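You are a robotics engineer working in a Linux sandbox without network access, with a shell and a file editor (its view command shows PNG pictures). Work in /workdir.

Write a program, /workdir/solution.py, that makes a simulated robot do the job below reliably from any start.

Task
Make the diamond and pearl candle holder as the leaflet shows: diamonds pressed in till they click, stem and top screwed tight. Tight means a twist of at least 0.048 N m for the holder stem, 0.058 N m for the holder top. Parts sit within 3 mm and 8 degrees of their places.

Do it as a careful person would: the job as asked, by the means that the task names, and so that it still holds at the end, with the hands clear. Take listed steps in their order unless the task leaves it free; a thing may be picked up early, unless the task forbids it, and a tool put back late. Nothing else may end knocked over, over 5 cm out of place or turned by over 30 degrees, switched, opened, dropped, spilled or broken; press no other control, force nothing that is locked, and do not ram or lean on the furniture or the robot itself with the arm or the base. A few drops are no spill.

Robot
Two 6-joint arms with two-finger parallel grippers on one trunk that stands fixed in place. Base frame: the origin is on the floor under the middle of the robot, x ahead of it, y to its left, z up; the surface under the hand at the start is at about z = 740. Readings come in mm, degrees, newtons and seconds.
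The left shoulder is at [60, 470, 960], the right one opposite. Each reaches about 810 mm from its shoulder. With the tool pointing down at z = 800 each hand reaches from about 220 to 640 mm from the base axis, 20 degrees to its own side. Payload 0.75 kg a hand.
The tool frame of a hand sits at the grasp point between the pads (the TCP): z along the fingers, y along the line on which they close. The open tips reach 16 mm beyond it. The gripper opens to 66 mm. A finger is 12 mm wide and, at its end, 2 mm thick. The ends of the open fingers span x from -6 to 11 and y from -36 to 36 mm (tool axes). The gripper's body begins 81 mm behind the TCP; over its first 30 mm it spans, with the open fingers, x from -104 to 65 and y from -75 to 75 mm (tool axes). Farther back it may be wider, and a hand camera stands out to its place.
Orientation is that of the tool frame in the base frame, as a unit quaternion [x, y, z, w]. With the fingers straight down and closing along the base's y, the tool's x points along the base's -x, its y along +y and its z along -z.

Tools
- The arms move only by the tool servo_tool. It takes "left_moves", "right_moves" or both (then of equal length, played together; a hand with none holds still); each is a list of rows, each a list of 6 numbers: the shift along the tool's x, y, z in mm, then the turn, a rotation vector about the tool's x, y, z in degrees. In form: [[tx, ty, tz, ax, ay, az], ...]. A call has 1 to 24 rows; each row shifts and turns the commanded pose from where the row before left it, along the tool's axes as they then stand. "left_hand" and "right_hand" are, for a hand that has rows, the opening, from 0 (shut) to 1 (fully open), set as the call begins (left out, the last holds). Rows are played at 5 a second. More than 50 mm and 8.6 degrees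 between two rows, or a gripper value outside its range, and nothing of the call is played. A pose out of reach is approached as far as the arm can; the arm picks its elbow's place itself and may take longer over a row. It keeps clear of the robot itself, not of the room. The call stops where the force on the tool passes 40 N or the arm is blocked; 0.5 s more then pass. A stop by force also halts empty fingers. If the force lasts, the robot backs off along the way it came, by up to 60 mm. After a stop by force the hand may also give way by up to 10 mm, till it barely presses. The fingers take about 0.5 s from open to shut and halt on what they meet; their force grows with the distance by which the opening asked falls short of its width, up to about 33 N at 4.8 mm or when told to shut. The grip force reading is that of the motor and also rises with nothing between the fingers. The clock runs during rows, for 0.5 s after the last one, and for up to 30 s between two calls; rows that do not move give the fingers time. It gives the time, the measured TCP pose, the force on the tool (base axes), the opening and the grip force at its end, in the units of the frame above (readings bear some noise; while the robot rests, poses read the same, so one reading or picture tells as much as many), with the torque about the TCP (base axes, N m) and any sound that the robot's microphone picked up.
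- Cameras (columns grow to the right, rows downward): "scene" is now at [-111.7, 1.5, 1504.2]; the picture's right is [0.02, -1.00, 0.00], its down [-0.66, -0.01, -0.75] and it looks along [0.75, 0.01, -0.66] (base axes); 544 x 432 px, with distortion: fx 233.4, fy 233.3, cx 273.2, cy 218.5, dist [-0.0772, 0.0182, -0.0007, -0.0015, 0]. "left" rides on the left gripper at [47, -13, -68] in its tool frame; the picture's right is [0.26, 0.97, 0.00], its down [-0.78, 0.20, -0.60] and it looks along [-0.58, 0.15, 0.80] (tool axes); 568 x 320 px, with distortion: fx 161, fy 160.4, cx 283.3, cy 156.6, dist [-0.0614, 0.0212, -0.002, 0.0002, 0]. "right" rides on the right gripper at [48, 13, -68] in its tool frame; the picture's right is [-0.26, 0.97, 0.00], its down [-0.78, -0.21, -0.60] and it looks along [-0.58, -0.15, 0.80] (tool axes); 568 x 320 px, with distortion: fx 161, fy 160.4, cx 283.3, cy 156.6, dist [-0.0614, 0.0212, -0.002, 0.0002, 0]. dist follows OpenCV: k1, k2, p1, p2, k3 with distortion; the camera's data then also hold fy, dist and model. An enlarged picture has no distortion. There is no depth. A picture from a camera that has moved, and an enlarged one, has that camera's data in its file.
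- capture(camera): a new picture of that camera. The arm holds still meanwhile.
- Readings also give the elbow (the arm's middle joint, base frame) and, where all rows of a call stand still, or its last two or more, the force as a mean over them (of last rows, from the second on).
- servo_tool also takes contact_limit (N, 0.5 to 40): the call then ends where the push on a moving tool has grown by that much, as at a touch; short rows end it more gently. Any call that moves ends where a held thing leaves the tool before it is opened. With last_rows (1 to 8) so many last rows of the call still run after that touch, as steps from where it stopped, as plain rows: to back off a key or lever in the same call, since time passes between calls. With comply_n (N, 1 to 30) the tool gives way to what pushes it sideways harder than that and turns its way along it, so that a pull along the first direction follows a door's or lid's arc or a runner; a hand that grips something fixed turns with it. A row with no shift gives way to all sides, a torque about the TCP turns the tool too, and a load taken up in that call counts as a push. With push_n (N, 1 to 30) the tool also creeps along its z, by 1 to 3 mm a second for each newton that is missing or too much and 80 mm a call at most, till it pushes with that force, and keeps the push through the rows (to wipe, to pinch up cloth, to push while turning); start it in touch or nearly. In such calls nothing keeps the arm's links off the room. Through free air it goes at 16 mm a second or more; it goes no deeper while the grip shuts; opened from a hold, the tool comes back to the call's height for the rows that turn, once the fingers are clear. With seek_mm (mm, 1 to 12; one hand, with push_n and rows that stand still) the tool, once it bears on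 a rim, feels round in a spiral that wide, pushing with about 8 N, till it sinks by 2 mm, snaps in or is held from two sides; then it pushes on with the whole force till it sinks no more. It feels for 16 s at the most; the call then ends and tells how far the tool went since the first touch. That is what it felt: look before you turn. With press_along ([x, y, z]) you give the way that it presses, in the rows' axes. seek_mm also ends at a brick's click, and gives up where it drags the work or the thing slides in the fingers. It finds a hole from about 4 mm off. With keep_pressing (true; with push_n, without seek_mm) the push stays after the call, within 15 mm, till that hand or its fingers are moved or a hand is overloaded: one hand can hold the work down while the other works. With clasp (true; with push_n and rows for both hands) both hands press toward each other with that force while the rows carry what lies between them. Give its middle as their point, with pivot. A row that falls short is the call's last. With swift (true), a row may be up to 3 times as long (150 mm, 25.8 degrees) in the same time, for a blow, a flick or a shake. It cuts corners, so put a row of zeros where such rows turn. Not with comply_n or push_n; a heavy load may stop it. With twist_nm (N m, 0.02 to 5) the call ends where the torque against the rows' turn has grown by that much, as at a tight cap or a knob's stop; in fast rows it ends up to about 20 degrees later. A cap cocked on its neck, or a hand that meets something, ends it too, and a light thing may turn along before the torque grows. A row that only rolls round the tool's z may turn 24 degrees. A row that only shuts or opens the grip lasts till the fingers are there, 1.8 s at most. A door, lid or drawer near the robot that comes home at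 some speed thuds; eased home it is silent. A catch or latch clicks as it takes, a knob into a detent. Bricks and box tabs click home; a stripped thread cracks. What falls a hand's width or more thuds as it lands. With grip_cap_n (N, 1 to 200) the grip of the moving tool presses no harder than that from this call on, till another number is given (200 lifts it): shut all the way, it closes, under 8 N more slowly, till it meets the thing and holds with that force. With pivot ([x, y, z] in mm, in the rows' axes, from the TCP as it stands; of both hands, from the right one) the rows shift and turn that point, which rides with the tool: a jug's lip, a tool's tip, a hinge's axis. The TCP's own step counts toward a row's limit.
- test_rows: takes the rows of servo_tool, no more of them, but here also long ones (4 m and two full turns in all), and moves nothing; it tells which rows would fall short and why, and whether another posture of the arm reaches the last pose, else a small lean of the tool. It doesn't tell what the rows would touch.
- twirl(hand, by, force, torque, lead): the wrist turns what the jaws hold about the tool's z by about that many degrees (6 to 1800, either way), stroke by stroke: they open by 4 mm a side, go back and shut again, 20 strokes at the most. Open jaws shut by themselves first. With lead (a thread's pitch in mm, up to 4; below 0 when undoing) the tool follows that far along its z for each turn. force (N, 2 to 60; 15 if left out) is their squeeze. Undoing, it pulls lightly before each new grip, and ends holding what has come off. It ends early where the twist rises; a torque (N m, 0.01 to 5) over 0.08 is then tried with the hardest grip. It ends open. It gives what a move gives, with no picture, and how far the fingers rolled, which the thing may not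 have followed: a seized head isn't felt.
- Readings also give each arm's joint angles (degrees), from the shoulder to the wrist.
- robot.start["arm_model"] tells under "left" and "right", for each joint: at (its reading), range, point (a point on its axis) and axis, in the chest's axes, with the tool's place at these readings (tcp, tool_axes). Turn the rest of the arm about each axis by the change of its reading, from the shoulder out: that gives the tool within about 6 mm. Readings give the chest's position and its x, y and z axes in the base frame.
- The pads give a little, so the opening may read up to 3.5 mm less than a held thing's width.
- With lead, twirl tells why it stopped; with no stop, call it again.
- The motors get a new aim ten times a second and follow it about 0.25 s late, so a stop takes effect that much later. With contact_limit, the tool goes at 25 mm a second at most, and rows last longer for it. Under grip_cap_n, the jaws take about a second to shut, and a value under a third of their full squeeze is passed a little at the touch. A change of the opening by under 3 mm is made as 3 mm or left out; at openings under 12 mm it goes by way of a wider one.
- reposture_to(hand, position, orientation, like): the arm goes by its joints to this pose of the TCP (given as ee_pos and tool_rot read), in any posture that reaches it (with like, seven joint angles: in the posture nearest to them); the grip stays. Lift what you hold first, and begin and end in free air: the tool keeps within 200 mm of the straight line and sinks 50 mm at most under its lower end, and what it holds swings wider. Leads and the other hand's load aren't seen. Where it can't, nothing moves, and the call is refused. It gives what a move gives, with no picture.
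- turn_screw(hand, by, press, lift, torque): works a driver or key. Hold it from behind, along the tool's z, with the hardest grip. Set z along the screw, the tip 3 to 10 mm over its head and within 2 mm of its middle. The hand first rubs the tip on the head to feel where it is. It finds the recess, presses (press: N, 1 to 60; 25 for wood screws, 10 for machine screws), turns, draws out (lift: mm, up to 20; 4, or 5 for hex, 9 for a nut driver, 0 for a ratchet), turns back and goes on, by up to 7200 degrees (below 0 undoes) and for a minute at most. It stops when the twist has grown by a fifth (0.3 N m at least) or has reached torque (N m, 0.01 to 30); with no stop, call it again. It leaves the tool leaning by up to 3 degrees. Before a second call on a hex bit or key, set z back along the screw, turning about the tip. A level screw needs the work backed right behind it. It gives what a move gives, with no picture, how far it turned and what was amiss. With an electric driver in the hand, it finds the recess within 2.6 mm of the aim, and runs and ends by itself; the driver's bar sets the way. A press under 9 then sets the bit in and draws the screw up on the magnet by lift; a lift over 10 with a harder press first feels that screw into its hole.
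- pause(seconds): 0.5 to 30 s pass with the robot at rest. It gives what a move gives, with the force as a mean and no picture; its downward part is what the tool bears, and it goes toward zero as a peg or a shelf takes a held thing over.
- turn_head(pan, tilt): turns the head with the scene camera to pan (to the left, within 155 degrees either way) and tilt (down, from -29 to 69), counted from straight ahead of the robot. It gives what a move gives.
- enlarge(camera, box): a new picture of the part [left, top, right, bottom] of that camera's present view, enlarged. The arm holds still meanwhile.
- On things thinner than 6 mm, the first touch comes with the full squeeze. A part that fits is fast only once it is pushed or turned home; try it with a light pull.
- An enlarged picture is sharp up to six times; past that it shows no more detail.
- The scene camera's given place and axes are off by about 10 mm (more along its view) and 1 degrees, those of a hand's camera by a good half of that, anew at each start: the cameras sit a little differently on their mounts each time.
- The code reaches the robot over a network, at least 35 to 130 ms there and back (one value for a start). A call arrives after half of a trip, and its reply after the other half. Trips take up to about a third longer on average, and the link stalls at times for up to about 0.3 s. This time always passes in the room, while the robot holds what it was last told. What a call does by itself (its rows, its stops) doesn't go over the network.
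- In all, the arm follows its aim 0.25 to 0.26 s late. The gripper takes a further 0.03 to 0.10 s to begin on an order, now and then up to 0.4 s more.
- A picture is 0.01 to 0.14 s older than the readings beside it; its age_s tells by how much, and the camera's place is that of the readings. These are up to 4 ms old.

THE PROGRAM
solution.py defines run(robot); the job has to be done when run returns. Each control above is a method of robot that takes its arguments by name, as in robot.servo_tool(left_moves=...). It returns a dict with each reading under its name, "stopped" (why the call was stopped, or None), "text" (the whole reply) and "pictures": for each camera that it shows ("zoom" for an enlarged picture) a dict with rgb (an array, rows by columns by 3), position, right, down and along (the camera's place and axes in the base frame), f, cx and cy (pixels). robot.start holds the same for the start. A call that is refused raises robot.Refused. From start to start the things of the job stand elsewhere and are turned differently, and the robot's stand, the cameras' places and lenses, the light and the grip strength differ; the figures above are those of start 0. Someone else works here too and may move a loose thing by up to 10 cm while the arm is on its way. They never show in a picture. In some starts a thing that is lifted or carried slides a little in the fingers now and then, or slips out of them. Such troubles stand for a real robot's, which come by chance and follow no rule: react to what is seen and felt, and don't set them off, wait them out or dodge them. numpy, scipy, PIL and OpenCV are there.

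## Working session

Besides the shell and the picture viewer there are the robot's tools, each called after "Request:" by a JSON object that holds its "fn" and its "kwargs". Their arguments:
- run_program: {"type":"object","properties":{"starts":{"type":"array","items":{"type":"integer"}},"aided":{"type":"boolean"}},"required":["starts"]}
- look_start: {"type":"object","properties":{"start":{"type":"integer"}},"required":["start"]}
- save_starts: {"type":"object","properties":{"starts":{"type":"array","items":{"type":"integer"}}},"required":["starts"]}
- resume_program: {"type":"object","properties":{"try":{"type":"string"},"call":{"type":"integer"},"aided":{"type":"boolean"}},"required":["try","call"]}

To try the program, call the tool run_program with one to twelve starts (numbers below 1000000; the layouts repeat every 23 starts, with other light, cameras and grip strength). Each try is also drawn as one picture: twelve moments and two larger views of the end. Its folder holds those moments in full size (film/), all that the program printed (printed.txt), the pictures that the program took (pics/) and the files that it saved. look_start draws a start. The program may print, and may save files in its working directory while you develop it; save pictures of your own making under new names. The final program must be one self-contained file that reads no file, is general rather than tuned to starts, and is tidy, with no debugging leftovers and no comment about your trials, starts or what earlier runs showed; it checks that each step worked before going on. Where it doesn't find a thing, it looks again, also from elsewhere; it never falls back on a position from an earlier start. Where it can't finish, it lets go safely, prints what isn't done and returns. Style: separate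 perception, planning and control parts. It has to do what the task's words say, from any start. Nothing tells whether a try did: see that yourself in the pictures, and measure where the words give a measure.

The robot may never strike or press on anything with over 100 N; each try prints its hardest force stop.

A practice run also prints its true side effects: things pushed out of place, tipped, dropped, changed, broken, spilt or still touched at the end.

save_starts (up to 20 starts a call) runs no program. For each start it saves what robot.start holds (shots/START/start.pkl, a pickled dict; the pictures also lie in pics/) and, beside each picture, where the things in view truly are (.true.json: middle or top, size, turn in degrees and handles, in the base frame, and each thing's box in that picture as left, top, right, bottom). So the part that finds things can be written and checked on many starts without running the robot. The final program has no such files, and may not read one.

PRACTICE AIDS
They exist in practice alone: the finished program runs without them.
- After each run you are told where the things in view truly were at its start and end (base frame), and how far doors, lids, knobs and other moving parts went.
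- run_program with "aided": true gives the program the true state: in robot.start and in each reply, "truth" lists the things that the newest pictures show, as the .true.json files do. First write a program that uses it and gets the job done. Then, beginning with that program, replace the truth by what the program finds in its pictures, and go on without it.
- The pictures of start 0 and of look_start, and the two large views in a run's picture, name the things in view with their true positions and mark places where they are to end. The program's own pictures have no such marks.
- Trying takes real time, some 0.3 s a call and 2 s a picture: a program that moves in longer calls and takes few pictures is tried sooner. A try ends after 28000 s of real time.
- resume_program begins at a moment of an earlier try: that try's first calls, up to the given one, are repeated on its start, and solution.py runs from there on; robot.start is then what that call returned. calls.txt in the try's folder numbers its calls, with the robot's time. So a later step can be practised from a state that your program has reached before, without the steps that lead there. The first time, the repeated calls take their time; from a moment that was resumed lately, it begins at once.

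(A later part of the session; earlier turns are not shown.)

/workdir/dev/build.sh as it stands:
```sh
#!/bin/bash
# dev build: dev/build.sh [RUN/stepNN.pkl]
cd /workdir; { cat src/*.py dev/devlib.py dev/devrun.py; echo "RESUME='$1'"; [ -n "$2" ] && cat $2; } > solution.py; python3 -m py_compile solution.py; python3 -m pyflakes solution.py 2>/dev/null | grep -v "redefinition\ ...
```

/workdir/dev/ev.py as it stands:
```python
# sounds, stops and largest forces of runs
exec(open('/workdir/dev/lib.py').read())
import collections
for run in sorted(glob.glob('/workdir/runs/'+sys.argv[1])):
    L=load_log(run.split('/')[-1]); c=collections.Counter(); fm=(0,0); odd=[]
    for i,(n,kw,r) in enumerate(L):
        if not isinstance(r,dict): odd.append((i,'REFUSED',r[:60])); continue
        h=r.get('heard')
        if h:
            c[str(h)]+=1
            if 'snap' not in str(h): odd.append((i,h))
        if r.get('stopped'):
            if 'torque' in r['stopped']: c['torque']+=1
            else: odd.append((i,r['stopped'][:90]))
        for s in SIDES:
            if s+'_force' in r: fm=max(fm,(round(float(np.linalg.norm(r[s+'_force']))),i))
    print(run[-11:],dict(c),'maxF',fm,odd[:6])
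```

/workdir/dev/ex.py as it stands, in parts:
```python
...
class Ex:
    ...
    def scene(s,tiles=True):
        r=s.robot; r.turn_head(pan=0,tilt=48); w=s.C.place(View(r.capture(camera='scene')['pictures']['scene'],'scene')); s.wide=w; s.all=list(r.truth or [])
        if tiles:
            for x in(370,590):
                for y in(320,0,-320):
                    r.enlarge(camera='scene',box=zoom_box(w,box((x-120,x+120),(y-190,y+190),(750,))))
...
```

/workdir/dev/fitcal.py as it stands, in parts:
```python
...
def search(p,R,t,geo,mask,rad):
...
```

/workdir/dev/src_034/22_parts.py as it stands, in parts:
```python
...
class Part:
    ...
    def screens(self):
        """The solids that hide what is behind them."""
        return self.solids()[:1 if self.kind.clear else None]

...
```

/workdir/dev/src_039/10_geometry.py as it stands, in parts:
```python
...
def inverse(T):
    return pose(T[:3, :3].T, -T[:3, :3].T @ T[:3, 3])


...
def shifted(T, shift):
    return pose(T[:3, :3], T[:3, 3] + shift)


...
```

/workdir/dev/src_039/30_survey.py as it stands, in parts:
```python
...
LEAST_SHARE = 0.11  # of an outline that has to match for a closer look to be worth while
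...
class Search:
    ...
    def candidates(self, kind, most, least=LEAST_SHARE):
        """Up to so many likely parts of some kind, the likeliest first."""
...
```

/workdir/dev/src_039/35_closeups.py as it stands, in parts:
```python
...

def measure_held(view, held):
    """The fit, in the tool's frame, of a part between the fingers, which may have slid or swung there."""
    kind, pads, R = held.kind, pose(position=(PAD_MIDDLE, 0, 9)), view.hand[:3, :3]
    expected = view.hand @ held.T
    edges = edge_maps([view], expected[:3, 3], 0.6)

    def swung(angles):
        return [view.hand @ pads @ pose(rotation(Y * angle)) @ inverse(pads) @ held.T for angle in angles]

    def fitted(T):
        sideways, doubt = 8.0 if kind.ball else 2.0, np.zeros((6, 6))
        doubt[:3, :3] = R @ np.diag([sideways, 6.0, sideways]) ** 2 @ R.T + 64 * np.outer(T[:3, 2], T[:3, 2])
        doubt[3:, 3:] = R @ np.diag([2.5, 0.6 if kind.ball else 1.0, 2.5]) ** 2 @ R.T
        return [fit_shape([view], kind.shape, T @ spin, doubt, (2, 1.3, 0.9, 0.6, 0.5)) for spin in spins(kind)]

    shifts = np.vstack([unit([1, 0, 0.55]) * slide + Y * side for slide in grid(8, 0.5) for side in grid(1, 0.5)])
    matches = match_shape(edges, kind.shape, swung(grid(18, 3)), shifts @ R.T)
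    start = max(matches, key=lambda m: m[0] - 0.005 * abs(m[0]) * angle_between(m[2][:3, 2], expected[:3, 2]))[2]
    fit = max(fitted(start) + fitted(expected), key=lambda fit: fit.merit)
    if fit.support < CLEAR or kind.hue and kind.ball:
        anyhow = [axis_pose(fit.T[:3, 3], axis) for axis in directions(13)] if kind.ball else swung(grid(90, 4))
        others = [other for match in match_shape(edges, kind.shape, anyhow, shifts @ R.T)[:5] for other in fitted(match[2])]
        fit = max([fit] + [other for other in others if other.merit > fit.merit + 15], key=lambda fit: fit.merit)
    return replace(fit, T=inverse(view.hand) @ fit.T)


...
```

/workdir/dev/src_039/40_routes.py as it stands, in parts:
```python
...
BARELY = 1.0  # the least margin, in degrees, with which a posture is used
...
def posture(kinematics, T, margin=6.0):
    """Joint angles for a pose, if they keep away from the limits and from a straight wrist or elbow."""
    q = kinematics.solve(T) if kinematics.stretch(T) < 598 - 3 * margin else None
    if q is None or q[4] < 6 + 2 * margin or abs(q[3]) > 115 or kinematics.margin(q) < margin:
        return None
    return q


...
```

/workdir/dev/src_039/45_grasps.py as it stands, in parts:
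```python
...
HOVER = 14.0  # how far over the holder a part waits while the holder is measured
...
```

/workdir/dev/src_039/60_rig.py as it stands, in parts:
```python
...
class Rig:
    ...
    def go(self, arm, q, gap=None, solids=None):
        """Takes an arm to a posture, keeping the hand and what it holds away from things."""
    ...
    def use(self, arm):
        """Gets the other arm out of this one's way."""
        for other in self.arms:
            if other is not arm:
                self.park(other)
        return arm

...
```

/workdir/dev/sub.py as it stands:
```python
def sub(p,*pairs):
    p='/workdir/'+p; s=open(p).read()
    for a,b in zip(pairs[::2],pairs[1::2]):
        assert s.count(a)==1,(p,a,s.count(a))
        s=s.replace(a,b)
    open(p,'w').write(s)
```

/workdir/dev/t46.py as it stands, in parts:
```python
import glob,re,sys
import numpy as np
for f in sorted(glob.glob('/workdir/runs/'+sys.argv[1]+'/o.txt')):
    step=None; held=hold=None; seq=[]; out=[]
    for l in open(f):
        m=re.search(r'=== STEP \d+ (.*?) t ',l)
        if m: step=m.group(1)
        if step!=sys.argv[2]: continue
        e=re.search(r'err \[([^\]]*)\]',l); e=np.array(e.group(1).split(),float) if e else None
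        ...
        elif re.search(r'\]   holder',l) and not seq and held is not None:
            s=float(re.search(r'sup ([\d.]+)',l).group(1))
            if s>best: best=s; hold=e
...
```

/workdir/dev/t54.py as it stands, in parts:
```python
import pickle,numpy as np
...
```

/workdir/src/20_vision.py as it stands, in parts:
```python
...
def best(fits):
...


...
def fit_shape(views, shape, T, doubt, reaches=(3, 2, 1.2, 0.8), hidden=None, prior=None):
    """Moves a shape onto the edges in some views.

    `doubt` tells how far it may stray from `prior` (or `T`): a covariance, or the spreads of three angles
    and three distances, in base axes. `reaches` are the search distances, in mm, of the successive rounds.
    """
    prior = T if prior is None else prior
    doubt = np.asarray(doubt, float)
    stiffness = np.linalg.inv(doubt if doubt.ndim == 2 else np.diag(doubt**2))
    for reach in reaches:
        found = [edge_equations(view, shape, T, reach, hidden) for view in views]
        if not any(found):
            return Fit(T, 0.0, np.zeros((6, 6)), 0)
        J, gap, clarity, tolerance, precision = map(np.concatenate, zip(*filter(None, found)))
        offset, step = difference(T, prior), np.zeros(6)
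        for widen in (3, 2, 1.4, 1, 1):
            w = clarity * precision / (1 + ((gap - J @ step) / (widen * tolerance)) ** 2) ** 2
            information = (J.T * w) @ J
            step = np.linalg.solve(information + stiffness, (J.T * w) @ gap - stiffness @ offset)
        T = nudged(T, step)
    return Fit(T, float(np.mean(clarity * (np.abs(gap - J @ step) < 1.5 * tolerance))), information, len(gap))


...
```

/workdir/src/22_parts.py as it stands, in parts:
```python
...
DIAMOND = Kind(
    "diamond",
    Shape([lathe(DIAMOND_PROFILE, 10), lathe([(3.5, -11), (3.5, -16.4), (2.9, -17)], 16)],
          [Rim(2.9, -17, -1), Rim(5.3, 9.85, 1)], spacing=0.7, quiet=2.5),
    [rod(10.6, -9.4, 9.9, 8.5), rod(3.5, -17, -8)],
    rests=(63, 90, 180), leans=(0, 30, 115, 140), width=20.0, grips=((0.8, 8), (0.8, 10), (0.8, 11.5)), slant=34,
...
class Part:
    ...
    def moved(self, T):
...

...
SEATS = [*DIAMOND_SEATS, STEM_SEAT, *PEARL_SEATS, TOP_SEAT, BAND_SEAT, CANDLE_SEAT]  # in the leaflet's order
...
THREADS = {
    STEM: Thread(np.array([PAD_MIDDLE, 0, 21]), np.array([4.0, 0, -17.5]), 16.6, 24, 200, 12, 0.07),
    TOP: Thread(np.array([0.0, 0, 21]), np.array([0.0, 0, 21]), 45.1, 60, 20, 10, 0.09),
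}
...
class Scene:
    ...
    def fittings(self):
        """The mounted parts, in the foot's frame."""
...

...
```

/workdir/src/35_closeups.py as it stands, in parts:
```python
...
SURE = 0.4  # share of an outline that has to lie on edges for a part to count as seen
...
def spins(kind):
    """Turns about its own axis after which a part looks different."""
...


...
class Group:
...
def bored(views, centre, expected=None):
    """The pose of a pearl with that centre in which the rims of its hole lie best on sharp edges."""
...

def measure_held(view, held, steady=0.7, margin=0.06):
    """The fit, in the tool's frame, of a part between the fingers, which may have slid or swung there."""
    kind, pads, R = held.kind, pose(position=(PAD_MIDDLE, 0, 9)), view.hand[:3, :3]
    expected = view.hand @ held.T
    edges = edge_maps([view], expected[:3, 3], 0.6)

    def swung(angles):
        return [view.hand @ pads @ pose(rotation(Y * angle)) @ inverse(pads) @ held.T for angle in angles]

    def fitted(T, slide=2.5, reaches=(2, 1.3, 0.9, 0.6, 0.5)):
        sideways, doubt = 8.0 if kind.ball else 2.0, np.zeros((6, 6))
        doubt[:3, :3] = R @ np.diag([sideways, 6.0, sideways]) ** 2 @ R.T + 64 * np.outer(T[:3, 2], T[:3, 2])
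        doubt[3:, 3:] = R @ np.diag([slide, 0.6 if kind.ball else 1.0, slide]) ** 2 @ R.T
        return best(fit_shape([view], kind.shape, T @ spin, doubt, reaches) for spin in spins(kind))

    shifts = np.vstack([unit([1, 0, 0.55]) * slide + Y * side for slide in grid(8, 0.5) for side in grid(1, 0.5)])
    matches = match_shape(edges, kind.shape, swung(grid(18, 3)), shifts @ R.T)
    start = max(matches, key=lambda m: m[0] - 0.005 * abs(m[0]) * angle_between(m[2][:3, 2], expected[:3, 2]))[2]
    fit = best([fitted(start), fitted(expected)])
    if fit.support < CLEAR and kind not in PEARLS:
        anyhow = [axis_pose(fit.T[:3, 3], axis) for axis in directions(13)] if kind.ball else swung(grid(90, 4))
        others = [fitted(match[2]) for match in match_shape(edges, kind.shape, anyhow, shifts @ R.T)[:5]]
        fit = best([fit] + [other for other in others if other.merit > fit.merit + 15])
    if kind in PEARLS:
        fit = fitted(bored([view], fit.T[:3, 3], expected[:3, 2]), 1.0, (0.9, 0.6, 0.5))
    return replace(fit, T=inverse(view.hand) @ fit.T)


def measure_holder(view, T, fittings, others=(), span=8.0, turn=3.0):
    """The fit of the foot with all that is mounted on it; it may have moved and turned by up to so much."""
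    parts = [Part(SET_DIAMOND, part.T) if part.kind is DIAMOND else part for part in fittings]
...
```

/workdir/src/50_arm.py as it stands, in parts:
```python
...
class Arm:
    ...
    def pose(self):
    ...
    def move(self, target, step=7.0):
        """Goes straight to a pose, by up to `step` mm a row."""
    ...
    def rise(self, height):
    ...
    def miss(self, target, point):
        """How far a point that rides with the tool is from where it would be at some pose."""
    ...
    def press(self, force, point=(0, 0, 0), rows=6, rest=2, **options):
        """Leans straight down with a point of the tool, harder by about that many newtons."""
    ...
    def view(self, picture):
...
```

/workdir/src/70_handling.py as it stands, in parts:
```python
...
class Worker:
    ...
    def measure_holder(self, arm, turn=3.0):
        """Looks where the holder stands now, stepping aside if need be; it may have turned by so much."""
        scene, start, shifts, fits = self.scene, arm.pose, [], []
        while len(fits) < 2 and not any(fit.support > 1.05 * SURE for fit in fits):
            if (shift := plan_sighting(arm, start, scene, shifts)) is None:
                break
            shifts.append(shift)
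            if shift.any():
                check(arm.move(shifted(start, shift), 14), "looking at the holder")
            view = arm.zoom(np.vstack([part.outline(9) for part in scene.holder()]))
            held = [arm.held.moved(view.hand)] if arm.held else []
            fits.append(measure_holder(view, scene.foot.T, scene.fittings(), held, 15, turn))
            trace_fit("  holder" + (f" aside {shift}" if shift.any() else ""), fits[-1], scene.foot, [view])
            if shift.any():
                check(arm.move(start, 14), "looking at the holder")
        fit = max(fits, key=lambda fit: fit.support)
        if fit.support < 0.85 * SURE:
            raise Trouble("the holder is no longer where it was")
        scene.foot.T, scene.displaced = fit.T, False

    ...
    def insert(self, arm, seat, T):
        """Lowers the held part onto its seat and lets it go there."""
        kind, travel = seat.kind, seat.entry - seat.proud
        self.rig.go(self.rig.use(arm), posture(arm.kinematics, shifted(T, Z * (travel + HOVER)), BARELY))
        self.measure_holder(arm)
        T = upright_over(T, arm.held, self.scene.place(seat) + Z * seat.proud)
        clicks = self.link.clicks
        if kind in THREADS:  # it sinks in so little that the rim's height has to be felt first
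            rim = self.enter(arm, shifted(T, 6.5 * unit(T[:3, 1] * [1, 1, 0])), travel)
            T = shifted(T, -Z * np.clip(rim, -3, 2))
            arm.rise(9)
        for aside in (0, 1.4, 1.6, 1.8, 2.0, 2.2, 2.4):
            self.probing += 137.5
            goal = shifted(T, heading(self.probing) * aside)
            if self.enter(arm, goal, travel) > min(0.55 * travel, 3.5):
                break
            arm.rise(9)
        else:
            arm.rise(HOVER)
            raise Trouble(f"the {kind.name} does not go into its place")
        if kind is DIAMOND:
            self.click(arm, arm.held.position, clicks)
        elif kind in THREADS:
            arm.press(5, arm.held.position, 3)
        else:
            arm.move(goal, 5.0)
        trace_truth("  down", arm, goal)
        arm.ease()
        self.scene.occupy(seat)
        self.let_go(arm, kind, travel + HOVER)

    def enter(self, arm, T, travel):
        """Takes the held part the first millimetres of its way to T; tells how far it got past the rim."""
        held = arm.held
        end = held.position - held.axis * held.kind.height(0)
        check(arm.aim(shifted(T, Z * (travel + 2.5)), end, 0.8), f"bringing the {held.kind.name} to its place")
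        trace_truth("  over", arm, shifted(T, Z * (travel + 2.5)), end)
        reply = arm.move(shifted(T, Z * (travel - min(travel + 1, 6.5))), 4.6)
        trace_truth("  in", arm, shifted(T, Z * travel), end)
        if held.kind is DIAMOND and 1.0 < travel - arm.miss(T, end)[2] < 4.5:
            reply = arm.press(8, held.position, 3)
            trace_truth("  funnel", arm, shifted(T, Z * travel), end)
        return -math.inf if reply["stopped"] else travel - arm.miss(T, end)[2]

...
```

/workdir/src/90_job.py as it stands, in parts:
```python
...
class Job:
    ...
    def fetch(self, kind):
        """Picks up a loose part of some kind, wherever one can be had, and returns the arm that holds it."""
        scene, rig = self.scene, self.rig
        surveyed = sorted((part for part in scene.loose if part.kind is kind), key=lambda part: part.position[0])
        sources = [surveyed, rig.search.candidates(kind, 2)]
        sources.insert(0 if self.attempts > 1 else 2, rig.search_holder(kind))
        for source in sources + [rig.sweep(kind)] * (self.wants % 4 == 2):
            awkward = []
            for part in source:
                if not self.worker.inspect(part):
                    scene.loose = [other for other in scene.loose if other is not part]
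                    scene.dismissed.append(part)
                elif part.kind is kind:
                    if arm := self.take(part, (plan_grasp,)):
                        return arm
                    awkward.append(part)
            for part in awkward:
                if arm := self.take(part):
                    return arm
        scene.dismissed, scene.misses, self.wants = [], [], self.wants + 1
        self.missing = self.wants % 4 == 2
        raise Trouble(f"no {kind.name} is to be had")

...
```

```bash
cd /workdir && cat > /tmp/e1.py <<'EOF'
exec(open('dev/sub.py').read())
sub('src/35_closeups.py',
'def measure_held(view, held, steady=0.7, margin=0.06):','def measure_held(view, held):',
'''    def fitted(T, slide=2.5, reaches=(2, 1.3, 0.9, 0.6, 0.5)):
''','''    def fitted(T, slide=2.5, reaches=(2, 1.3, 0.9, 0.6, 0.5), prior=None):
''',
'''        return best(fit_shape([view], kind.shape, T @ spin, doubt, reaches) for spin in spins(kind))
''','''        prior = T if prior is None else prior
        return best(fit_shape([view], kind.shape, T @ spin, doubt, reaches, prior=prior @ spin) for spin in spins(kind))
''',
'''        fit = fitted(bored([view], fit.T[:3, 3], expected[:3, 2]), 1.0, (0.9, 0.6, 0.5))
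    return replace(fit, T=inverse(view.hand) @ fit.T)
''','''        fit = fitted(bored([view], fit.T[:3, 3], expected[:3, 2]), 1.0, (0.9, 0.6, 0.5))
    unslid = pose(fit.T[:3, :3], expected[:3, 3])  # one picture tells little about depth, and most parts stay put
    steady = best(fitted(T, 0.6, prior=unslid) for T in (unslid, fit.T))
    fit = fit if fit.merit > steady.merit + 15 else steady
    return replace(fit, T=inverse(view.hand) @ fit.T)
''')
sub('src/70_handling.py',
'''            held = [arm.held.moved(view.hand)] if arm.held else []
            fits.append(measure_holder(view, scene.foot.T, scene.fittings(), held, 15, turn))
''','''            screens, parts = [arm.held.moved(view.hand)] if arm.held else [], scene.fittings()
            fits.append(measure_holder(view, scene.foot.T, parts, screens, 15, turn))
            if parts and fits[-1].support < SURE:  # the latest part may not be where it was put
                screens.append(parts.pop().moved(scene.foot.T))
                fits.append(measure_holder(view, scene.foot.T, parts, screens, 15, turn))
''',
'while len(fits) < 2 and not','while len(shifts) < 2 and not',
'''        kind, travel = seat.kind, seat.entry - seat.proud
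        self.rig.go(self.rig.use(arm), posture(arm.kinematics, shifted(T, Z * (travel + HOVER)), BARELY))
''','''        kind, travel = seat.kind, seat.entry - seat.proud
        self.rig.go(self.rig.use(arm), posture(arm.kinematics, shifted(T, Z * (travel + HOVER)), BARELY))
''',
'''        clicks = self.link.clicks
        if kind in THREADS:  # it sinks''','''        clicks, enough, most = self.link.clicks, min(0.55 * travel, 3.5), math.inf
        if kind in THREADS:  # it sinks''',
'''            T = shifted(T, -Z * np.clip(rim, -3, 2))
''','''            T, most = shifted(T, -Z * np.clip(rim, -4, 4)), travel + 2.2
''',
'''        for aside in (0, 1.4, 1.6, 1.8, 2.0, 2.2, 2.4):
''','''        for aside in (0, 1.7, 2.1):
''',
'''            if self.enter(arm, goal, travel) > min(0.55 * travel, 3.5):
                break
            arm.rise(9)
        else:
''','''            if (depth := self.enter(arm, goal, travel)) > enough:
                break
            arm.rise(9)
        if not enough < depth < most:
''',
'''            arm.press(5, arm.held.position, 3)
''','''            arm.press(3, arm.held.position, 2)
''',
'''        reply = arm.move(shifted(T, Z * (travel - min(travel + 1, 6.5))), 4.6)
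''','''        reply = arm.move(shifted(T, Z * (travel - (2.2 if held.kind in THREADS else 6.5))), 4.6)
''',
'''        if held.kind is DIAMOND and 1.0 < travel - arm.miss(T, end)[2] < 4.5:
            reply = arm.press(8, held.position, 3)
''','''        chamfered = held.kind in THREADS or held.kind is DIAMOND and 1.0 < travel - arm.miss(T, end)[2] < 4.5
        if chamfered and not reply["stopped"]:
            reply = arm.press(8, held.position, 3)
''')
sub('src/90_job.py','rig.search.candidates(kind, 2)]','rig.search.candidates(kind, 2, LEAST_SHARE / 2)]')
EOF
python3 /tmp/e1.py && python3 - <<'EOF'
exec(open('/workdir/dev/lib.py').read())
for s in SEATS[5:]: print(s.kind.name, s.entry-s.proud)
EOF
```

```text
diamond 6.7
holder stem 3.9999999999999973
white pearl 69.8
pink pearl 48.8
white pearl 27.799999999999997
holder top 5.3
pearl band 26.19999999999999
candle 26.8
```

```bash
cd /workdir && time python3 dev/t53.py && python3 dev/t54.py | grep -v "prior\|s.25" | head -60; dev/build.sh "" dev/x39.py
```

```text
candle 24
   old    rms [0.87 1.08 1.37 0.45] maxlat 3.7 maxz 2.4 maxtilt 1 sup 0.753
   new    rms [0.87 1.08 1.33 0.46] maxlat 3.7 maxz 2.3 maxtilt 1 sup 0.753
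   s.6    rms [0.87 1.08 1.33 0.45] maxlat 3.7 maxz 2.3 maxtilt 1 sup 0.754
diamond 196
   old    rms [1.24 0.77 1.27 1.55] maxlat 4.2 maxz 3.9 maxtilt 6 sup 0.674
   new    rms [1.24 0.74 1.21 1.58] maxlat 4.1 maxz 3.7 maxtilt 6 sup 0.672
   s.6    rms [1.24 0.74 1.21 1.66] maxlat 4.2 maxz 3.7 maxtilt 6 sup 0.674
holder stem 30
   old    rms [0.8  1.05 1.65 0.99] maxlat 2.6 maxz 3.7 maxtilt 4 sup 0.788
   new    rms [0.74 1.01 0.95 0.9 ] maxlat 2.2 maxz 2.2 maxtilt 4 sup 0.768
   s.6    rms [0.75 1.02 0.96 0.88] maxlat 2.2 maxz 2.5 maxtilt 4 sup 0.769
holder top 25
   old    rms [1.15 0.96 0.62 0.7 ] maxlat 4.6 maxz 1.5 maxtilt 3 sup 0.615
   new    rms [1.11 0.93 0.65 0.9 ] maxlat 4.5 maxz 1.3 maxtilt 4 sup 0.654
   s.6    rms [1.11 0.93 0.66 0.9 ] maxlat 4.5 maxz 1.4 maxtilt 4 sup 0.655
pearl band 23
   old    rms [0.65 1.26 1.02 0.74] maxlat 3.6 maxz 2.6 maxtilt 2 sup 0.533
   new    rms [0.64 1.26 1.02 0.74] maxlat 3.6 maxz 2.7 maxtilt 2 sup 0.534
   s.6    rms [0.64 1.25 1.02 0.76] maxlat 3.5 maxz 2.7 maxtilt 2 sup 0.534
pink pearl 28
   old    rms [0.93 0.86 1.8  0.79] maxlat 3.0 maxz 4.6 maxtilt 2 sup 0.871
   new    rms [0.91 0.86 1.71 0.78] maxlat 3.0 maxz 4.1 maxtilt 2 sup 0.873
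   s.6    rms [0.92 0.87 1.71 0.78] maxlat 3.0 maxz 4.1 maxtilt 2 sup 0.871
white pearl 64
   old    rms [ 1.43  1.15  1.49 10.41] maxlat 6.8 maxz 5.3 maxtilt 54 sup 0.859
   new    rms [1.28 1.01 1.31 8.88] maxlat 5.0 maxz 3.7 maxtilt 51 sup 0.862
   s.6    rms [1.28 1.01 1.3  8.87] maxlat 5.0 maxz 3.7 maxtilt 51 sup 0.862
diamond 036_start10 [112]  slide [ 0.2 -0.  -1.3] [ 0.3 -0.2 -1.2] err [ 2.3 -1.3  1.7] [ 2.5 -1.6  1.6] tilt 4 6 merit 60 63 sup 0.80
holder to 036_start10 [657]  slide [0.1 0.1 0.4] [0.1 0.1 0.4] err [4.3 1.4 0.2] [4.3 1.4 0.2] tilt -0 -0 merit 190 197 sup 0.66
white pea /036_start7 [820]  slide [-0.3 -0.  -0. ] [-0.3 -0.  -0. ] err [-4.9 -0.7  0.8] [-4.9 -0.7  0.8] tilt -1 -1 merit 61 61 sup 0.83
white pea /036_start7 [912]  slide [ 0.2 -0.  -0.2] [ 0.2 -0.  -0.2] err [-4.8 -0.4  1. ] [-4.9 -0.4  1. ] tilt -1 -1 merit 62 62 sup 0.84
diamond 037_start15 [146]  slide [-0.  -0.2 -0.3] [-0.2 -0.2 -0.1] err [ 3.4 -1.   1.7] [ 3.4 -1.2  1.6] tilt -1 -2 merit 41 41 sup 0.55
diamond 039_start26 [259]  slide [ 0.1  0.2 -0.4] [ 0.1  0.2 -0.4] err [ 0.4  0.4 -0.5] [ 0.4  0.4 -0.5] tilt 5 6 merit 51 51 sup 0.75
white pea 039_start28 [787]  slide [-0.7  0.1  0.1] [-0.7  0.   0.1] err [-0.2 -0.6 -1.1] [-0.2 -0.6 -1. ] tilt 49 49 merit 25 23 sup 0.53
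diamond /039_start7 [208]  slide [ 0.1  0.1 -0.2] [ 0.1  0.1 -0.2] err [-3.6  2.  -0.8] [-3.6  2.  -0.8] tilt 0 -0 merit 71 72 sup 0.74
diamond /039_start7 [261]  slide [ 0.2 -0.1 -0.3] [ 0.2 -0.1 -0.3] err [-2.8  2.6 -1.2] [-2.8  2.6 -1.2] tilt -2 -2 merit 58 59 sup 0.66
pearl ban /039_start7 [741]  slide [0.1 0.  0. ] [0.1 0.1 0. ] err [-0.8  3.5  2.7] [-0.9  3.4  2.7] tilt 2 2 merit 42 41 sup 0.41
candle /039_start7 [793]  slide [-0.1  0.1 -0.4] [-0.1  0.1 -0.4] err [1.9 3.2 2. ] [1.9 3.2 2. ] tilt -0 -1 merit 127 129 sup 0.77
white pea 040_start28 [613]  slide [-0.5  0.   0.5] [-0.5  0.1  0.5] err [ 0.3 -1.6 -0.3] [ 0.3 -1.6 -0.3] tilt 51 51 merit 18 19 sup 0.49
real	2m12.805s
user	2m10.956s
sys	0m1.088s
```

Request:
{"fn": "run_program", "kwargs": {"starts": [23,27,29,24,1,13,3,2], "aided": true}}

```text
start 23: the program ran to its end; ended at 1585 s after 909 calls; force stops 0; side effects: none; picture: runs/041_start23/film.png
truly, at the start (base frame, mm): holder foot middle [524.0, -93.0, 749.0], turned 24.0 degrees; large white pearl middle [457.0, -255.0, 762.0], turned -80.0 degrees; large pink pearl middle [441.0, -326.0, 762.0], turned 176.0 degrees; large white pearl middle [522.0, -368.0, 762.0], turned -18.0 degrees; pearl band middle [602.0, -350.0, 759.0], turned -80.0 degrees; votive candle middle [540.0, -424.0, 767.0], turned 127.0 degrees; large diamond middle [505.0, 285.0, 750.0], turned -106.0 degrees; large diamond middle [474.0, 121.0, 761.0], turned -91.0 degrees; large diamond middle [344.0, 57.0, 750.0], turned -37.0 degrees; large diamond middle [485.0, 211.0, 753.0], turned 117.0 degrees; large diamond middle [423.0, 141.0, 750.0], turned -111.0 degrees; large diamond middle [523.0, 68.0, 761.0], turned -91.0 degrees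; holder stem middle [584.0, 119.0, 793.0], turned -91.0 degrees; holder top middle [566.0, -268.0, 776.0], turned -34.0 degrees; diamond stand middle [529.0, 120.0, 747.0], turned -91.0 degrees; pearl stand middle [536.0, -303.0, 750.0], turned -80.0 degrees
truly, at the end (base frame, mm): holder foot middle [312.0, -39.0, 749.0], turned 41.0 degrees; large white pearl middle [311.0, -39.0, 778.0], turned -23.0 degrees; large pink pearl middle [311.0, -39.0, 799.0], turned 103.0 degrees; large white pearl middle [311.0, -40.0, 820.0], turned 44.0 degrees; pearl band middle [312.0, -39.0, 857.0], turned -15.0 degrees; votive candle middle [312.0, -37.0, 878.0], turned -177.0 degrees; large diamond middle [282.0, -29.0, 763.0], turned 17.0 degrees; large diamond middle [341.0, -49.0, 763.0], turned 152.0 degrees; large diamond middle [317.0, -69.0, 763.0], turned -124.0 degrees; large diamond middle [335.0, -19.0, 763.0], turned 44.0 degrees; large diamond middle [288.0, -59.0, 763.0], turned 142.0 degrees; large diamond middle [306.0, -8.0, 763.0], turned -37.0 degrees; holder stem middle [312.0, -39.0, 794.0], turned -146.0 degrees; holder top middle [312.0, -39.0, 854.0], turned 23.0 degrees; pearl stand middle [535.0, -303.0, 750.0], turned -80.0 degrees
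Trying again: putting the diamond down: the held thing has left the tool
Trying again: lifting the white pearl: the held thing has left the tool
Trying again: moving the right arm: the held thing has left the tool
Trying again: lifting the holder top: the held thing has left the tool
The candle holder is made.

start 27: the program ran to its end; ended at 1810 s after 990 calls; force stops 0; side effects: none; picture: runs/041_start27/film.png
truly, at the start (base frame, mm): holder foot middle [574.0, -21.0, 749.0], turned -48.0 degrees; large white pearl middle [536.0, -212.0, 762.0], turned -114.0 degrees; large pink pearl middle [500.0, -381.0, 751.0], turned -54.0 degrees; large white pearl middle [565.0, -319.0, 762.0], turned 3.0 degrees; pearl band middle [639.0, -384.0, 747.0], turned 135.0 degrees; votive candle middle [598.0, -241.0, 779.0], turned -41.0 degrees; large diamond middle [588.0, 277.0, 750.0], turned 6.0 degrees; large diamond middle [515.0, 170.0, 761.0], turned -90.0 degrees; large diamond middle [515.0, 118.0, 761.0], turned -90.0 degrees; large diamond middle [559.0, 334.0, 750.0], turned 111.0 degrees; large diamond middle [475.0, 126.0, 754.0], turned -168.0 degrees; large diamond middle [639.0, 27.0, 750.0], turned 83.0 degrees; holder stem middle [625.0, 170.0, 793.0], turned -90.0 degrees; holder top middle [623.0, -164.0, 776.0], turned -59.0 degrees; diamond stand middle [570.0, 170.0, 747.0], turned -90.0 degrees; pearl stand middle [589.0, -254.0, 750.0], turned -91.0 degrees
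truly, at the end (base frame, mm): holder foot middle [353.0, -9.0, 749.0], turned -43.0 degrees; large white pearl middle [354.0, -9.0, 778.0], turned 6.0 degrees; large pink pearl middle [353.0, -10.0, 799.0], turned 144.0 degrees; large white pearl middle [353.0, -10.0, 820.0], turned 14.0 degrees; pearl band middle [352.0, -10.0, 857.0], turned 175.0 degrees; votive candle middle [353.0, -8.0, 878.0], turned -9.0 degrees; large diamond middle [360.0, 21.0, 763.0], turned 180.0 degrees; large diamond middle [383.0, 0.0, 763.0], turned -137.0 degrees; large diamond middle [346.0, -40.0, 763.0], turned -110.0 degrees; large diamond middle [323.0, -19.0, 763.0], turned 85.0 degrees; large diamond middle [376.0, -31.0, 763.0], turned 83.0 degrees; large diamond middle [330.0, 12.0, 763.0], turned 79.0 degrees; holder stem middle [353.0, -9.0, 794.0], turned -93.0 degrees; holder top middle [353.0, -9.0, 854.0], turned 26.0 degrees; pearl stand middle [589.0, -254.0, 750.0], turned -91.0 degrees
Trying again: lifting the diamond: the held thing has left the tool
Trying again: moving the left arm: the held thing has left the tool
Trying again: lifting the white pearl: the held thing has left the tool
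Trying again: moving the right arm: the held thing has left the tool
The candle holder is made.

start 29: the program ran to its end; ended at 1848 s after 1015 calls; force stops 0; side effects: none; picture: runs/041_start29/film.png
truly, at the start (base frame, mm): holder foot middle [466.0, -73.0, 749.0], turned 36.0 degrees; large white pearl middle [546.0, -278.0, 762.0], turned 90.0 degrees; large pink pearl middle [501.0, -348.0, 762.0], turned 177.0 degrees; large white pearl middle [463.0, -314.0, 762.0], turned 79.0 degrees; pearl band middle [448.0, -452.0, 747.0], turned 158.0 degrees; votive candle middle [523.0, -426.0, 767.0], turned 3.0 degrees; large diamond middle [467.0, 271.0, 750.0], turned -50.0 degrees; large diamond middle [486.0, 17.0, 753.0], turned -74.0 degrees; large diamond middle [609.0, 30.0, 750.0], turned 32.0 degrees; large diamond middle [515.0, 305.0, 750.0], turned 99.0 degrees; large diamond middle [515.0, 120.0, 761.0], turned -90.0 degrees; large diamond middle [590.0, -118.0, 750.0], turned -101.0 degrees; holder stem middle [575.0, 120.0, 793.0], turned -90.0 degrees; holder top middle [575.0, -222.0, 776.0], turned -179.0 degrees; diamond stand middle [520.0, 120.0, 747.0], turned -90.0 degrees
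truly, at the end (base frame, mm): holder foot middle [344.0, -7.0, 749.0], turned 48.0 degrees; large white pearl middle [344.0, -7.0, 820.0], turned 144.0 degrees; large pink pearl middle [344.0, -7.0, 799.0], turned -160.0 degrees; large white pearl middle [344.0, -7.0, 778.0], turned 88.0 degrees; pearl band middle [344.0, -6.0, 857.0], turned 122.0 degrees; votive candle middle [344.0, -7.0, 878.0], turned -111.0 degrees; large diamond middle [353.0, -37.0, 763.0], turned 98.0 degrees; large diamond middle [374.0, -14.0, 763.0], turned -87.0 degrees; large diamond middle [314.0, 0.0, 763.0], turned 11.0 degrees; large diamond middle [323.0, -30.0, 763.0], turned 169.0 degrees; large diamond middle [365.0, 16.0, 763.0], turned -115.0 degrees; large diamond middle [335.0, 23.0, 763.0], turned 165.0 degrees; holder stem middle [344.0, -7.0, 794.0], turned -129.0 degrees; holder top middle [344.0, -7.0, 854.0], turned -98.0 degrees; pearl stand middle [535.0, -300.0, 750.0], turned -90.0 degrees
Trying again: lifting the diamond: the held thing has left the tool
Trying again: bringing the pink pearl to its place: the held thing has left the tool
Trying again: moving the right arm: the held thing has left the tool
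Trying again: moving the right arm: the held thing has left the tool
Trying again: the fingers missed the candle
Trying again: the fingers missed the candle
Trying again: the fingers missed the candle
The candle holder is made.

start 24: the program ran to its end; ended at 1868 s after 1054 calls; force stops 0; side effects: none; picture: runs/041_start24/film.png
truly, at the start (base frame, mm): holder foot middle [555.0, -149.0, 749.0], turned 65.0 degrees; large white pearl middle [465.0, -290.0, 762.0], turned -90.0 degrees; large pink pearl middle [465.0, -350.0, 762.0], turned -90.0 degrees; large white pearl middle [557.0, -350.0, 762.0], turned 107.0 degrees; pearl band middle [582.0, -436.0, 759.0], turned 28.0 degrees; votive candle middle [462.0, -491.0, 767.0], turned 34.0 degrees; large diamond middle [508.0, 174.0, 750.0], turned 160.0 degrees; large diamond middle [409.0, -15.0, 750.0], turned 147.0 degrees; large diamond middle [465.0, 18.0, 761.0], turned -90.0 degrees; large diamond middle [556.0, 243.0, 750.0], turned 74.0 degrees; large diamond middle [515.0, 70.0, 761.0], turned -90.0 degrees; large diamond middle [531.0, -36.0, 749.0], turned -131.0 degrees; holder stem middle [575.0, 70.0, 793.0], turned -90.0 degrees; holder top middle [541.0, -286.0, 776.0], turned 99.0 degrees; diamond stand middle [520.0, 70.0, 747.0], turned -90.0 degrees
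truly, at the end (base frame, mm): holder foot middle [338.0, -13.0, 749.0], turned 101.0 degrees; large white pearl middle [337.0, -13.0, 778.0], turned 102.0 degrees; large pink pearl middle [338.0, -12.0, 799.0], turned 22.0 degrees; pearl band middle [338.0, -12.0, 857.0], turned 124.0 degrees; votive candle middle [338.0, -12.0, 878.0], turned 109.0 degrees; large diamond middle [367.0, -23.0, 763.0], turned 102.0 degrees; large diamond middle [361.0, 8.0, 763.0], turned -94.0 degrees; large diamond middle [344.0, -43.0, 763.0], turned -114.0 degrees; large diamond middle [308.0, -3.0, 763.0], turned 55.0 degrees; large diamond middle [314.0, -33.0, 763.0], turned -69.0 degrees; large diamond middle [332.0, 18.0, 763.0], turned -85.0 degrees; holder stem middle [338.0, -13.0, 794.0], turned -129.0 degrees; holder top middle [338.0, -13.0, 854.0], turned 10.0 degrees; pearl stand middle [535.0, -350.0, 750.0], turned -90.0 degrees
Trying again: moving the left arm: the held thing has left the tool
Trying again: moving the right arm: the held thing has left the tool
Trying again: the white pearl is not in its place
Trying again: moving the right arm: the held thing has left the tool
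Trying again: moving the right arm: the held thing has left the tool
The candle holder is made.

start 1: the program ran to its end; ended at 1403 s after 791 calls; force stops 0; side effects: none; picture: runs/041_start1/film.png
truly, at the start (base frame, mm): holder foot middle [555.0, -149.0, 749.0], turned 65.0 degrees; large white pearl middle [465.0, -290.0, 762.0], turned -90.0 degrees; large pink pearl middle [465.0, -350.0, 762.0], turned -90.0 degrees; large white pearl middle [557.0, -350.0, 762.0], turned 107.0 degrees; pearl band middle [582.0, -436.0, 759.0], turned 28.0 degrees; votive candle middle [462.0, -491.0, 767.0], turned 34.0 degrees; large diamond middle [508.0, 174.0, 750.0], turned 160.0 degrees; large diamond middle [409.0, -15.0, 750.0], turned 147.0 degrees; large diamond middle [465.0, 18.0, 761.0], turned -90.0 degrees; large diamond middle [556.0, 243.0, 750.0], turned 74.0 degrees; large diamond middle [515.0, 70.0, 761.0], turned -90.0 degrees; large diamond middle [531.0, -36.0, 749.0], turned -131.0 degrees; holder stem middle [575.0, 70.0, 793.0], turned -90.0 degrees; holder top middle [541.0, -286.0, 776.0], turned 99.0 degrees; diamond stand middle [520.0, 70.0, 747.0], turned -90.0 degrees; pearl stand middle [535.0, -350.0, 750.0], turned -90.0 degrees
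truly, at the end (base frame, mm): holder foot middle [329.0, -5.0, 749.0], turned 100.0 degrees; large white pearl middle [329.0, -5.0, 778.0], turned -122.0 degrees; large pink pearl middle [328.0, -5.0, 799.0], turned -91.0 degrees; large white pearl middle [329.0, -5.0, 820.0], turned 74.0 degrees; pearl band middle [329.0, -5.0, 857.0], turned 133.0 degrees; votive candle middle [329.0, -5.0, 878.0], turned -35.0 degrees; large diamond middle [358.0, -16.0, 763.0], turned 55.0 degrees; large diamond middle [353.0, 15.0, 763.0], turned -107.0 degrees; large diamond middle [334.0, -35.0, 763.0], turned -110.0 degrees; large diamond middle [300.0, 6.0, 763.0], turned 54.0 degrees; large diamond middle [305.0, -25.0, 763.0], turned -118.0 degrees; large diamond middle [324.0, 26.0, 763.0], turned 152.0 degrees; holder stem middle [329.0, -5.0, 794.0], turned -150.0 degrees; holder top middle [329.0, -5.0, 854.0], turned 45.0 degrees; pearl stand middle [535.0, -351.0, 750.0], turned -90.0 degrees
The candle holder is made.

start 13: the program ran to its end; ended at 1517 s after 832 calls; force stops 0; side effects: none; picture: runs/041_start13/film.png
truly, at the start (base frame, mm): holder foot middle [460.0, -12.0, 749.0], turned 84.0 degrees; large white pearl middle [516.0, -180.0, 762.0], turned 163.0 degrees; large pink pearl middle [606.0, -201.0, 762.0], turned 18.0 degrees; large white pearl middle [469.0, -316.0, 751.0], turned -171.0 degrees; pearl band middle [604.0, -303.0, 758.0], turned 58.0 degrees; votive candle middle [521.0, -331.0, 767.0], turned 78.0 degrees; large diamond middle [521.0, 358.0, 750.0], turned 30.0 degrees; large diamond middle [409.0, 133.0, 750.0], turned 18.0 degrees; large diamond middle [392.0, 181.0, 749.0], turned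 100.0 degrees; large diamond middle [588.0, 359.0, 750.0], turned -79.0 degrees; large diamond middle [316.0, 179.0, 750.0], turned 155.0 degrees; large diamond middle [590.0, -55.0, 750.0], turned -41.0 degrees; holder stem middle [575.0, 220.0, 793.0], turned -90.0 degrees; holder top middle [523.0, -118.0, 776.0], turned -166.0 degrees; diamond stand middle [520.0, 220.0, 747.0], turned -90.0 degrees
truly, at the end (base frame, mm): holder foot middle [338.0, -16.0, 749.0], turned 77.0 degrees; large white pearl middle [338.0, -16.0, 820.0], turned -105.0 degrees; large pink pearl middle [338.0, -16.0, 799.0], turned -12.0 degrees; large white pearl middle [339.0, -16.0, 778.0], turned -167.0 degrees; pearl band middle [338.0, -17.0, 857.0], turned 75.0 degrees; votive candle middle [339.0, -15.0, 878.0], turned 82.0 degrees; large diamond middle [309.0, -25.0, 763.0], turned 126.0 degrees; large diamond middle [368.0, -7.0, 763.0], turned 45.0 degrees; large diamond middle [332.0, -46.0, 763.0], turned -15.0 degrees; large diamond middle [345.0, 14.0, 763.0], turned 178.0 degrees; large diamond middle [361.0, -37.0, 763.0], turned 45.0 degrees; large diamond middle [315.0, 5.0, 763.0], turned -38.0 degrees; holder stem middle [338.0, -16.0, 794.0], turned -94.0 degrees; holder top middle [338.0, -16.0, 854.0], turned -97.0 degrees; diamond stand middle [519.0, 220.0, 747.0], turned -90.0 degrees; pearl stand middle [535.0, -200.0, 750.0], turned -90.0 degrees
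The candle holder is made.

start 3: the program ran to its end; ended at 1468 s after 798 calls; force stops 0; side effects: none; picture: runs/041_start3/film.png
truly, at the start (base frame, mm): holder foot middle [469.0, -4.0, 749.0], turned -172.0 degrees; large white pearl middle [493.0, -123.0, 762.0], turned -108.0 degrees; large pink pearl middle [587.0, -206.0, 762.0], turned -138.0 degrees; large white pearl middle [483.0, -356.0, 750.0], turned 44.0 degrees; pearl band middle [584.0, -313.0, 755.0], turned 134.0 degrees; votive candle middle [506.0, -267.0, 779.0], turned 104.0 degrees; large diamond middle [599.0, 356.0, 749.0], turned -87.0 degrees; large diamond middle [465.0, 220.0, 761.0], turned -90.0 degrees; large diamond middle [465.0, 168.0, 761.0], turned -90.0 degrees; large diamond middle [457.0, 335.0, 749.0], turned 53.0 degrees; large diamond middle [626.0, 168.0, 753.0], turned -34.0 degrees; large diamond middle [515.0, 168.0, 761.0], turned -90.0 degrees; holder stem middle [575.0, 220.0, 793.0], turned -90.0 degrees; holder top middle [520.0, 107.0, 764.0], turned -113.0 degrees; pearl stand middle [535.0, -203.0, 750.0], turned -85.0 degrees; diamond stand middle [520.0, 220.0, 747.0], turned -90.0 degrees
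truly, at the end (base frame, mm): holder foot middle [337.0, 3.0, 749.0], turned -162.0 degrees; large white pearl middle [336.0, 3.0, 819.0], turned -105.0 degrees; large pink pearl middle [337.0, 3.0, 799.0], turned -137.0 degrees; large white pearl middle [337.0, 3.0, 778.0], turned 118.0 degrees; pearl band middle [337.0, 3.0, 857.0], turned -80.0 degrees; votive candle middle [339.0, 2.0, 877.0], turned 144.0 degrees; large diamond middle [344.0, 33.0, 763.0], turned -109.0 degrees; large diamond middle [331.0, -28.0, 763.0], turned 131.0 degrees; large diamond middle [367.0, 12.0, 763.0], turned -169.0 degrees; large diamond middle [360.0, -18.0, 763.0], turned 0.0 degrees; large diamond middle [314.0, 23.0, 763.0], turned -78.0 degrees; large diamond middle [308.0, -7.0, 763.0], turned -83.0 degrees; holder stem middle [337.0, 3.0, 794.0], turned 132.0 degrees; holder top middle [337.0, 3.0, 854.0], turned 117.0 degrees; diamond stand middle [520.0, 220.0, 747.0], turned -90.0 degrees; pearl stand middle [535.0, -203.0, 750.0], turned -85.0 degrees
The candle holder is made.

start 2: the program ran to its end; ended at 1361 s after 778 calls; force stops 0; side effects: none; picture: runs/041_start2/film.png
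truly, at the start (base frame, mm): holder foot middle [556.0, -10.0, 749.0], turned 133.0 degrees; large white pearl middle [495.0, -126.0, 751.0], turned 15.0 degrees; large pink pearl middle [600.0, -304.0, 762.0], turned 150.0 degrees; large white pearl middle [443.0, -329.0, 762.0], turned -2.0 degrees; pearl band middle [531.0, -312.0, 759.0], turned 88.0 degrees; votive candle middle [510.0, -379.0, 767.0], turned -112.0 degrees; large diamond middle [518.0, 331.0, 750.0], turned 153.0 degrees; large diamond middle [465.0, 170.0, 761.0], turned -90.0 degrees; large diamond middle [465.0, 118.0, 761.0], turned -90.0 degrees; large diamond middle [533.0, 278.0, 750.0], turned -50.0 degrees; large diamond middle [382.0, 137.0, 750.0], turned 90.0 degrees; large diamond middle [515.0, 118.0, 761.0], turned -90.0 degrees; holder stem middle [575.0, 170.0, 793.0], turned -90.0 degrees; holder top middle [593.0, -195.0, 776.0], turned -90.0 degrees; pearl stand middle [535.0, -250.0, 750.0], turned -90.0 degrees; diamond stand middle [520.0, 170.0, 747.0], turned -90.0 degrees
truly, at the end (base frame, mm): holder foot middle [346.0, -9.0, 749.0], turned 141.0 degrees; large white pearl middle [345.0, -9.0, 820.0], turned -36.0 degrees; large pink pearl middle [346.0, -9.0, 799.0], turned -171.0 degrees; large white pearl middle [345.0, -8.0, 778.0], turned 55.0 degrees; pearl band middle [345.0, -9.0, 857.0], turned 110.0 degrees; votive candle middle [344.0, -9.0, 878.0], turned 16.0 degrees; large diamond middle [322.0, 11.0, 763.0], turned 40.0 degrees; large diamond middle [375.0, 2.0, 763.0], turned -165.0 degrees; large diamond middle [341.0, -39.0, 763.0], turned -2.0 degrees; large diamond middle [351.0, 22.0, 763.0], turned 79.0 degrees; large diamond middle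 [370.0, -29.0, 763.0], turned 78.0 degrees; large diamond middle [317.0, -20.0, 763.0], turned -124.0 degrees; holder stem middle [346.0, -9.0, 794.0], turned -125.0 degrees; holder top middle [346.0, -9.0, 854.0], turned -32.0 degrees; pearl stand middle [535.0, -250.0, 750.0], turned -90.0 degrees
The candle holder is made.
```

```bash
cd /workdir && cp -r src dev/src_041 && python3 dev/t46.py '041*' 'holder top'; python3 dev/t46.py '041*' 'holder stem'; grep -n "STEP\|DROP\|TROUBLE" runs/041_start24/o.txt | cut -c1-130 | tail -22; python3 dev/ev.py '041*' | cut -c1-250
```

```text
041_start1 rel [-0.1 -0.8 -0.9] sup 0.64 0.63 tilt 1 1 | 1.7 -1.5 d0.6
041_start13 rel [ 0.  -0.8 -1.9] sup 0.66 0.58 tilt 1 1 | 2.3 -1.9 d-0.0
041_start2 rel [-0.2 -0.2  0. ] sup 0.73 0.66 tilt 1 1 | -0.6 -1.6 d0.3
041_start23 rel [-0.6 -0.5 -0.9] sup 0.63 0.57 tilt 1 1 | 1.2 -1.8 d-0.8
041_start24 rel [-0.7 -0.7 -0.3] sup 0.66 0.64 tilt 1 1 | 0.4 0.2 d0.3
041_start27 rel [ 0.4 -0.6  0.1] sup 0.69 0.58 tilt 1 0 | -0.5 -2.5 d-0.3
041_start29 rel [ 0.8 -1.1 -1.7] sup 0.54 0.64 tilt 1 0 | -0.5 -0.5 d-0.2
041_start3 rel [ 0.1 -0.3  0.1] sup 0.65 0.69 tilt 0 0 | -1.0 -1.9 d0.1
041_start1 rel [ 1.5 -0.3  0.2] sup 0.82 0.76 tilt 0 0 | 0.2 -1.7 d-0.0
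041_start13 rel [ 2.  -0.2 -1.1] sup 0.64 0.54 tilt 1 1 | -0.0 -1.5 d-0.1
041_start2 rel [-0.7  0.5 -0.3] sup 0.85 0.66 tilt 0 0 | 0.3 -0.5 d-0.1
041_start23 rel [-0.7 -0.5 -0.6] sup 0.83 0.71 tilt 1 0 | -0.3 -2.9 d0.2
041_start24 rel [1.2 0.9 0.8] sup 0.64 0.45 tilt 42 42 | 0.1 -0.9 d-0.0
041_start27 rel [ 0.  -0.3  1.3] sup 0.55 0.42 tilt 41 43 | -0.1 -0.8 d-0.1
041_start29 rel [-1.1 -0.2  2.8] sup 0.86 0.63 tilt 1 0 | -1.5 -3.4 d0.2
041_start3 rel [ 0.1  0.5 -1.1] sup 0.66 0.44 tilt 40 39 | -0.2 -1.7 d-0.1
1:[0] === STEP 1 diamond t 0 cpu 0 wall 0
70:[132] === STEP 2 diamond t 264 cpu 29 wall 247
97:[172] === STEP 3 diamond t 320 cpu 41 wall 318
132:[234] === STEP 4 diamond t 428 cpu 66 wall 446
158:[268] === STEP 5 diamond t 485 cpu 79 wall 512
190:[321] === STEP 6 diamond t 590 cpu 106 wall 649
222:[377] === STEP 7 holder stem t 683 cpu 125 wall 762
236:[400] DROP holder stem at [415.14 106.47 824.26]
237:[402] TROUBLE moving the left arm: the held thing has left the tool 
302:[580] === STEP 8 white pearl t 1049 cpu 165 wall 1162
316:[606] DROP white pearl at [311.52 -48.76 861.15]
317:[608] TROUBLE moving the right arm: the held thing has left the tool 
331:[631] TROUBLE the white pearl is not in its place 
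359:[695] === STEP 9 pink pearl t 1223 cpu 202 wall 1366
378:[735] === STEP 10 white pearl t 1281 cpu 212 wall 1440
396:[772] === STEP 11 holder top t 1336 cpu 226 wall 1511
407:[795] DROP holder top at [336.57 -10.17 873.61]
408:[797] TROUBLE moving the right arm: the held thing has left the tool 
461:[944] === STEP 12 pearl band t 1671 cpu 282 wall 2008
471:[967] DROP pearl band at [ 368.03 -108.83  926.58]
472:[969] TROUBLE moving the right arm: the held thing has left the tool 
489:[1012] === STEP 13 candle t 1792 cpu 318 wall 2143
/041_start1 {'snap': 6, 'torque': 3} maxF (31, 307) []
041_start13 {'snap': 6, 'torque': 3} maxF (30, 213) []
/041_start2 {'snap': 6, 'torque': 3} maxF (26, 203) []
041_start23 {'snap': 6, 'torque': 4, 'thud': 1} maxF (30, 391) [(604, 'thud')]
041_start24 {'snap': 6, 'torque': 3, 'thud': 1} maxF (29, 129) [(968, 'thud')]
041_start27 {'snap': 6, 'torque': 3} maxF (30, 357) []
041_start29 {'snap': 6, 'torque': 3, 'thud': 1} maxF (26, 257) [(799, 'thud')]
/041_start3 {'snap': 6, 'torque': 4} maxF (24, 212) []
```

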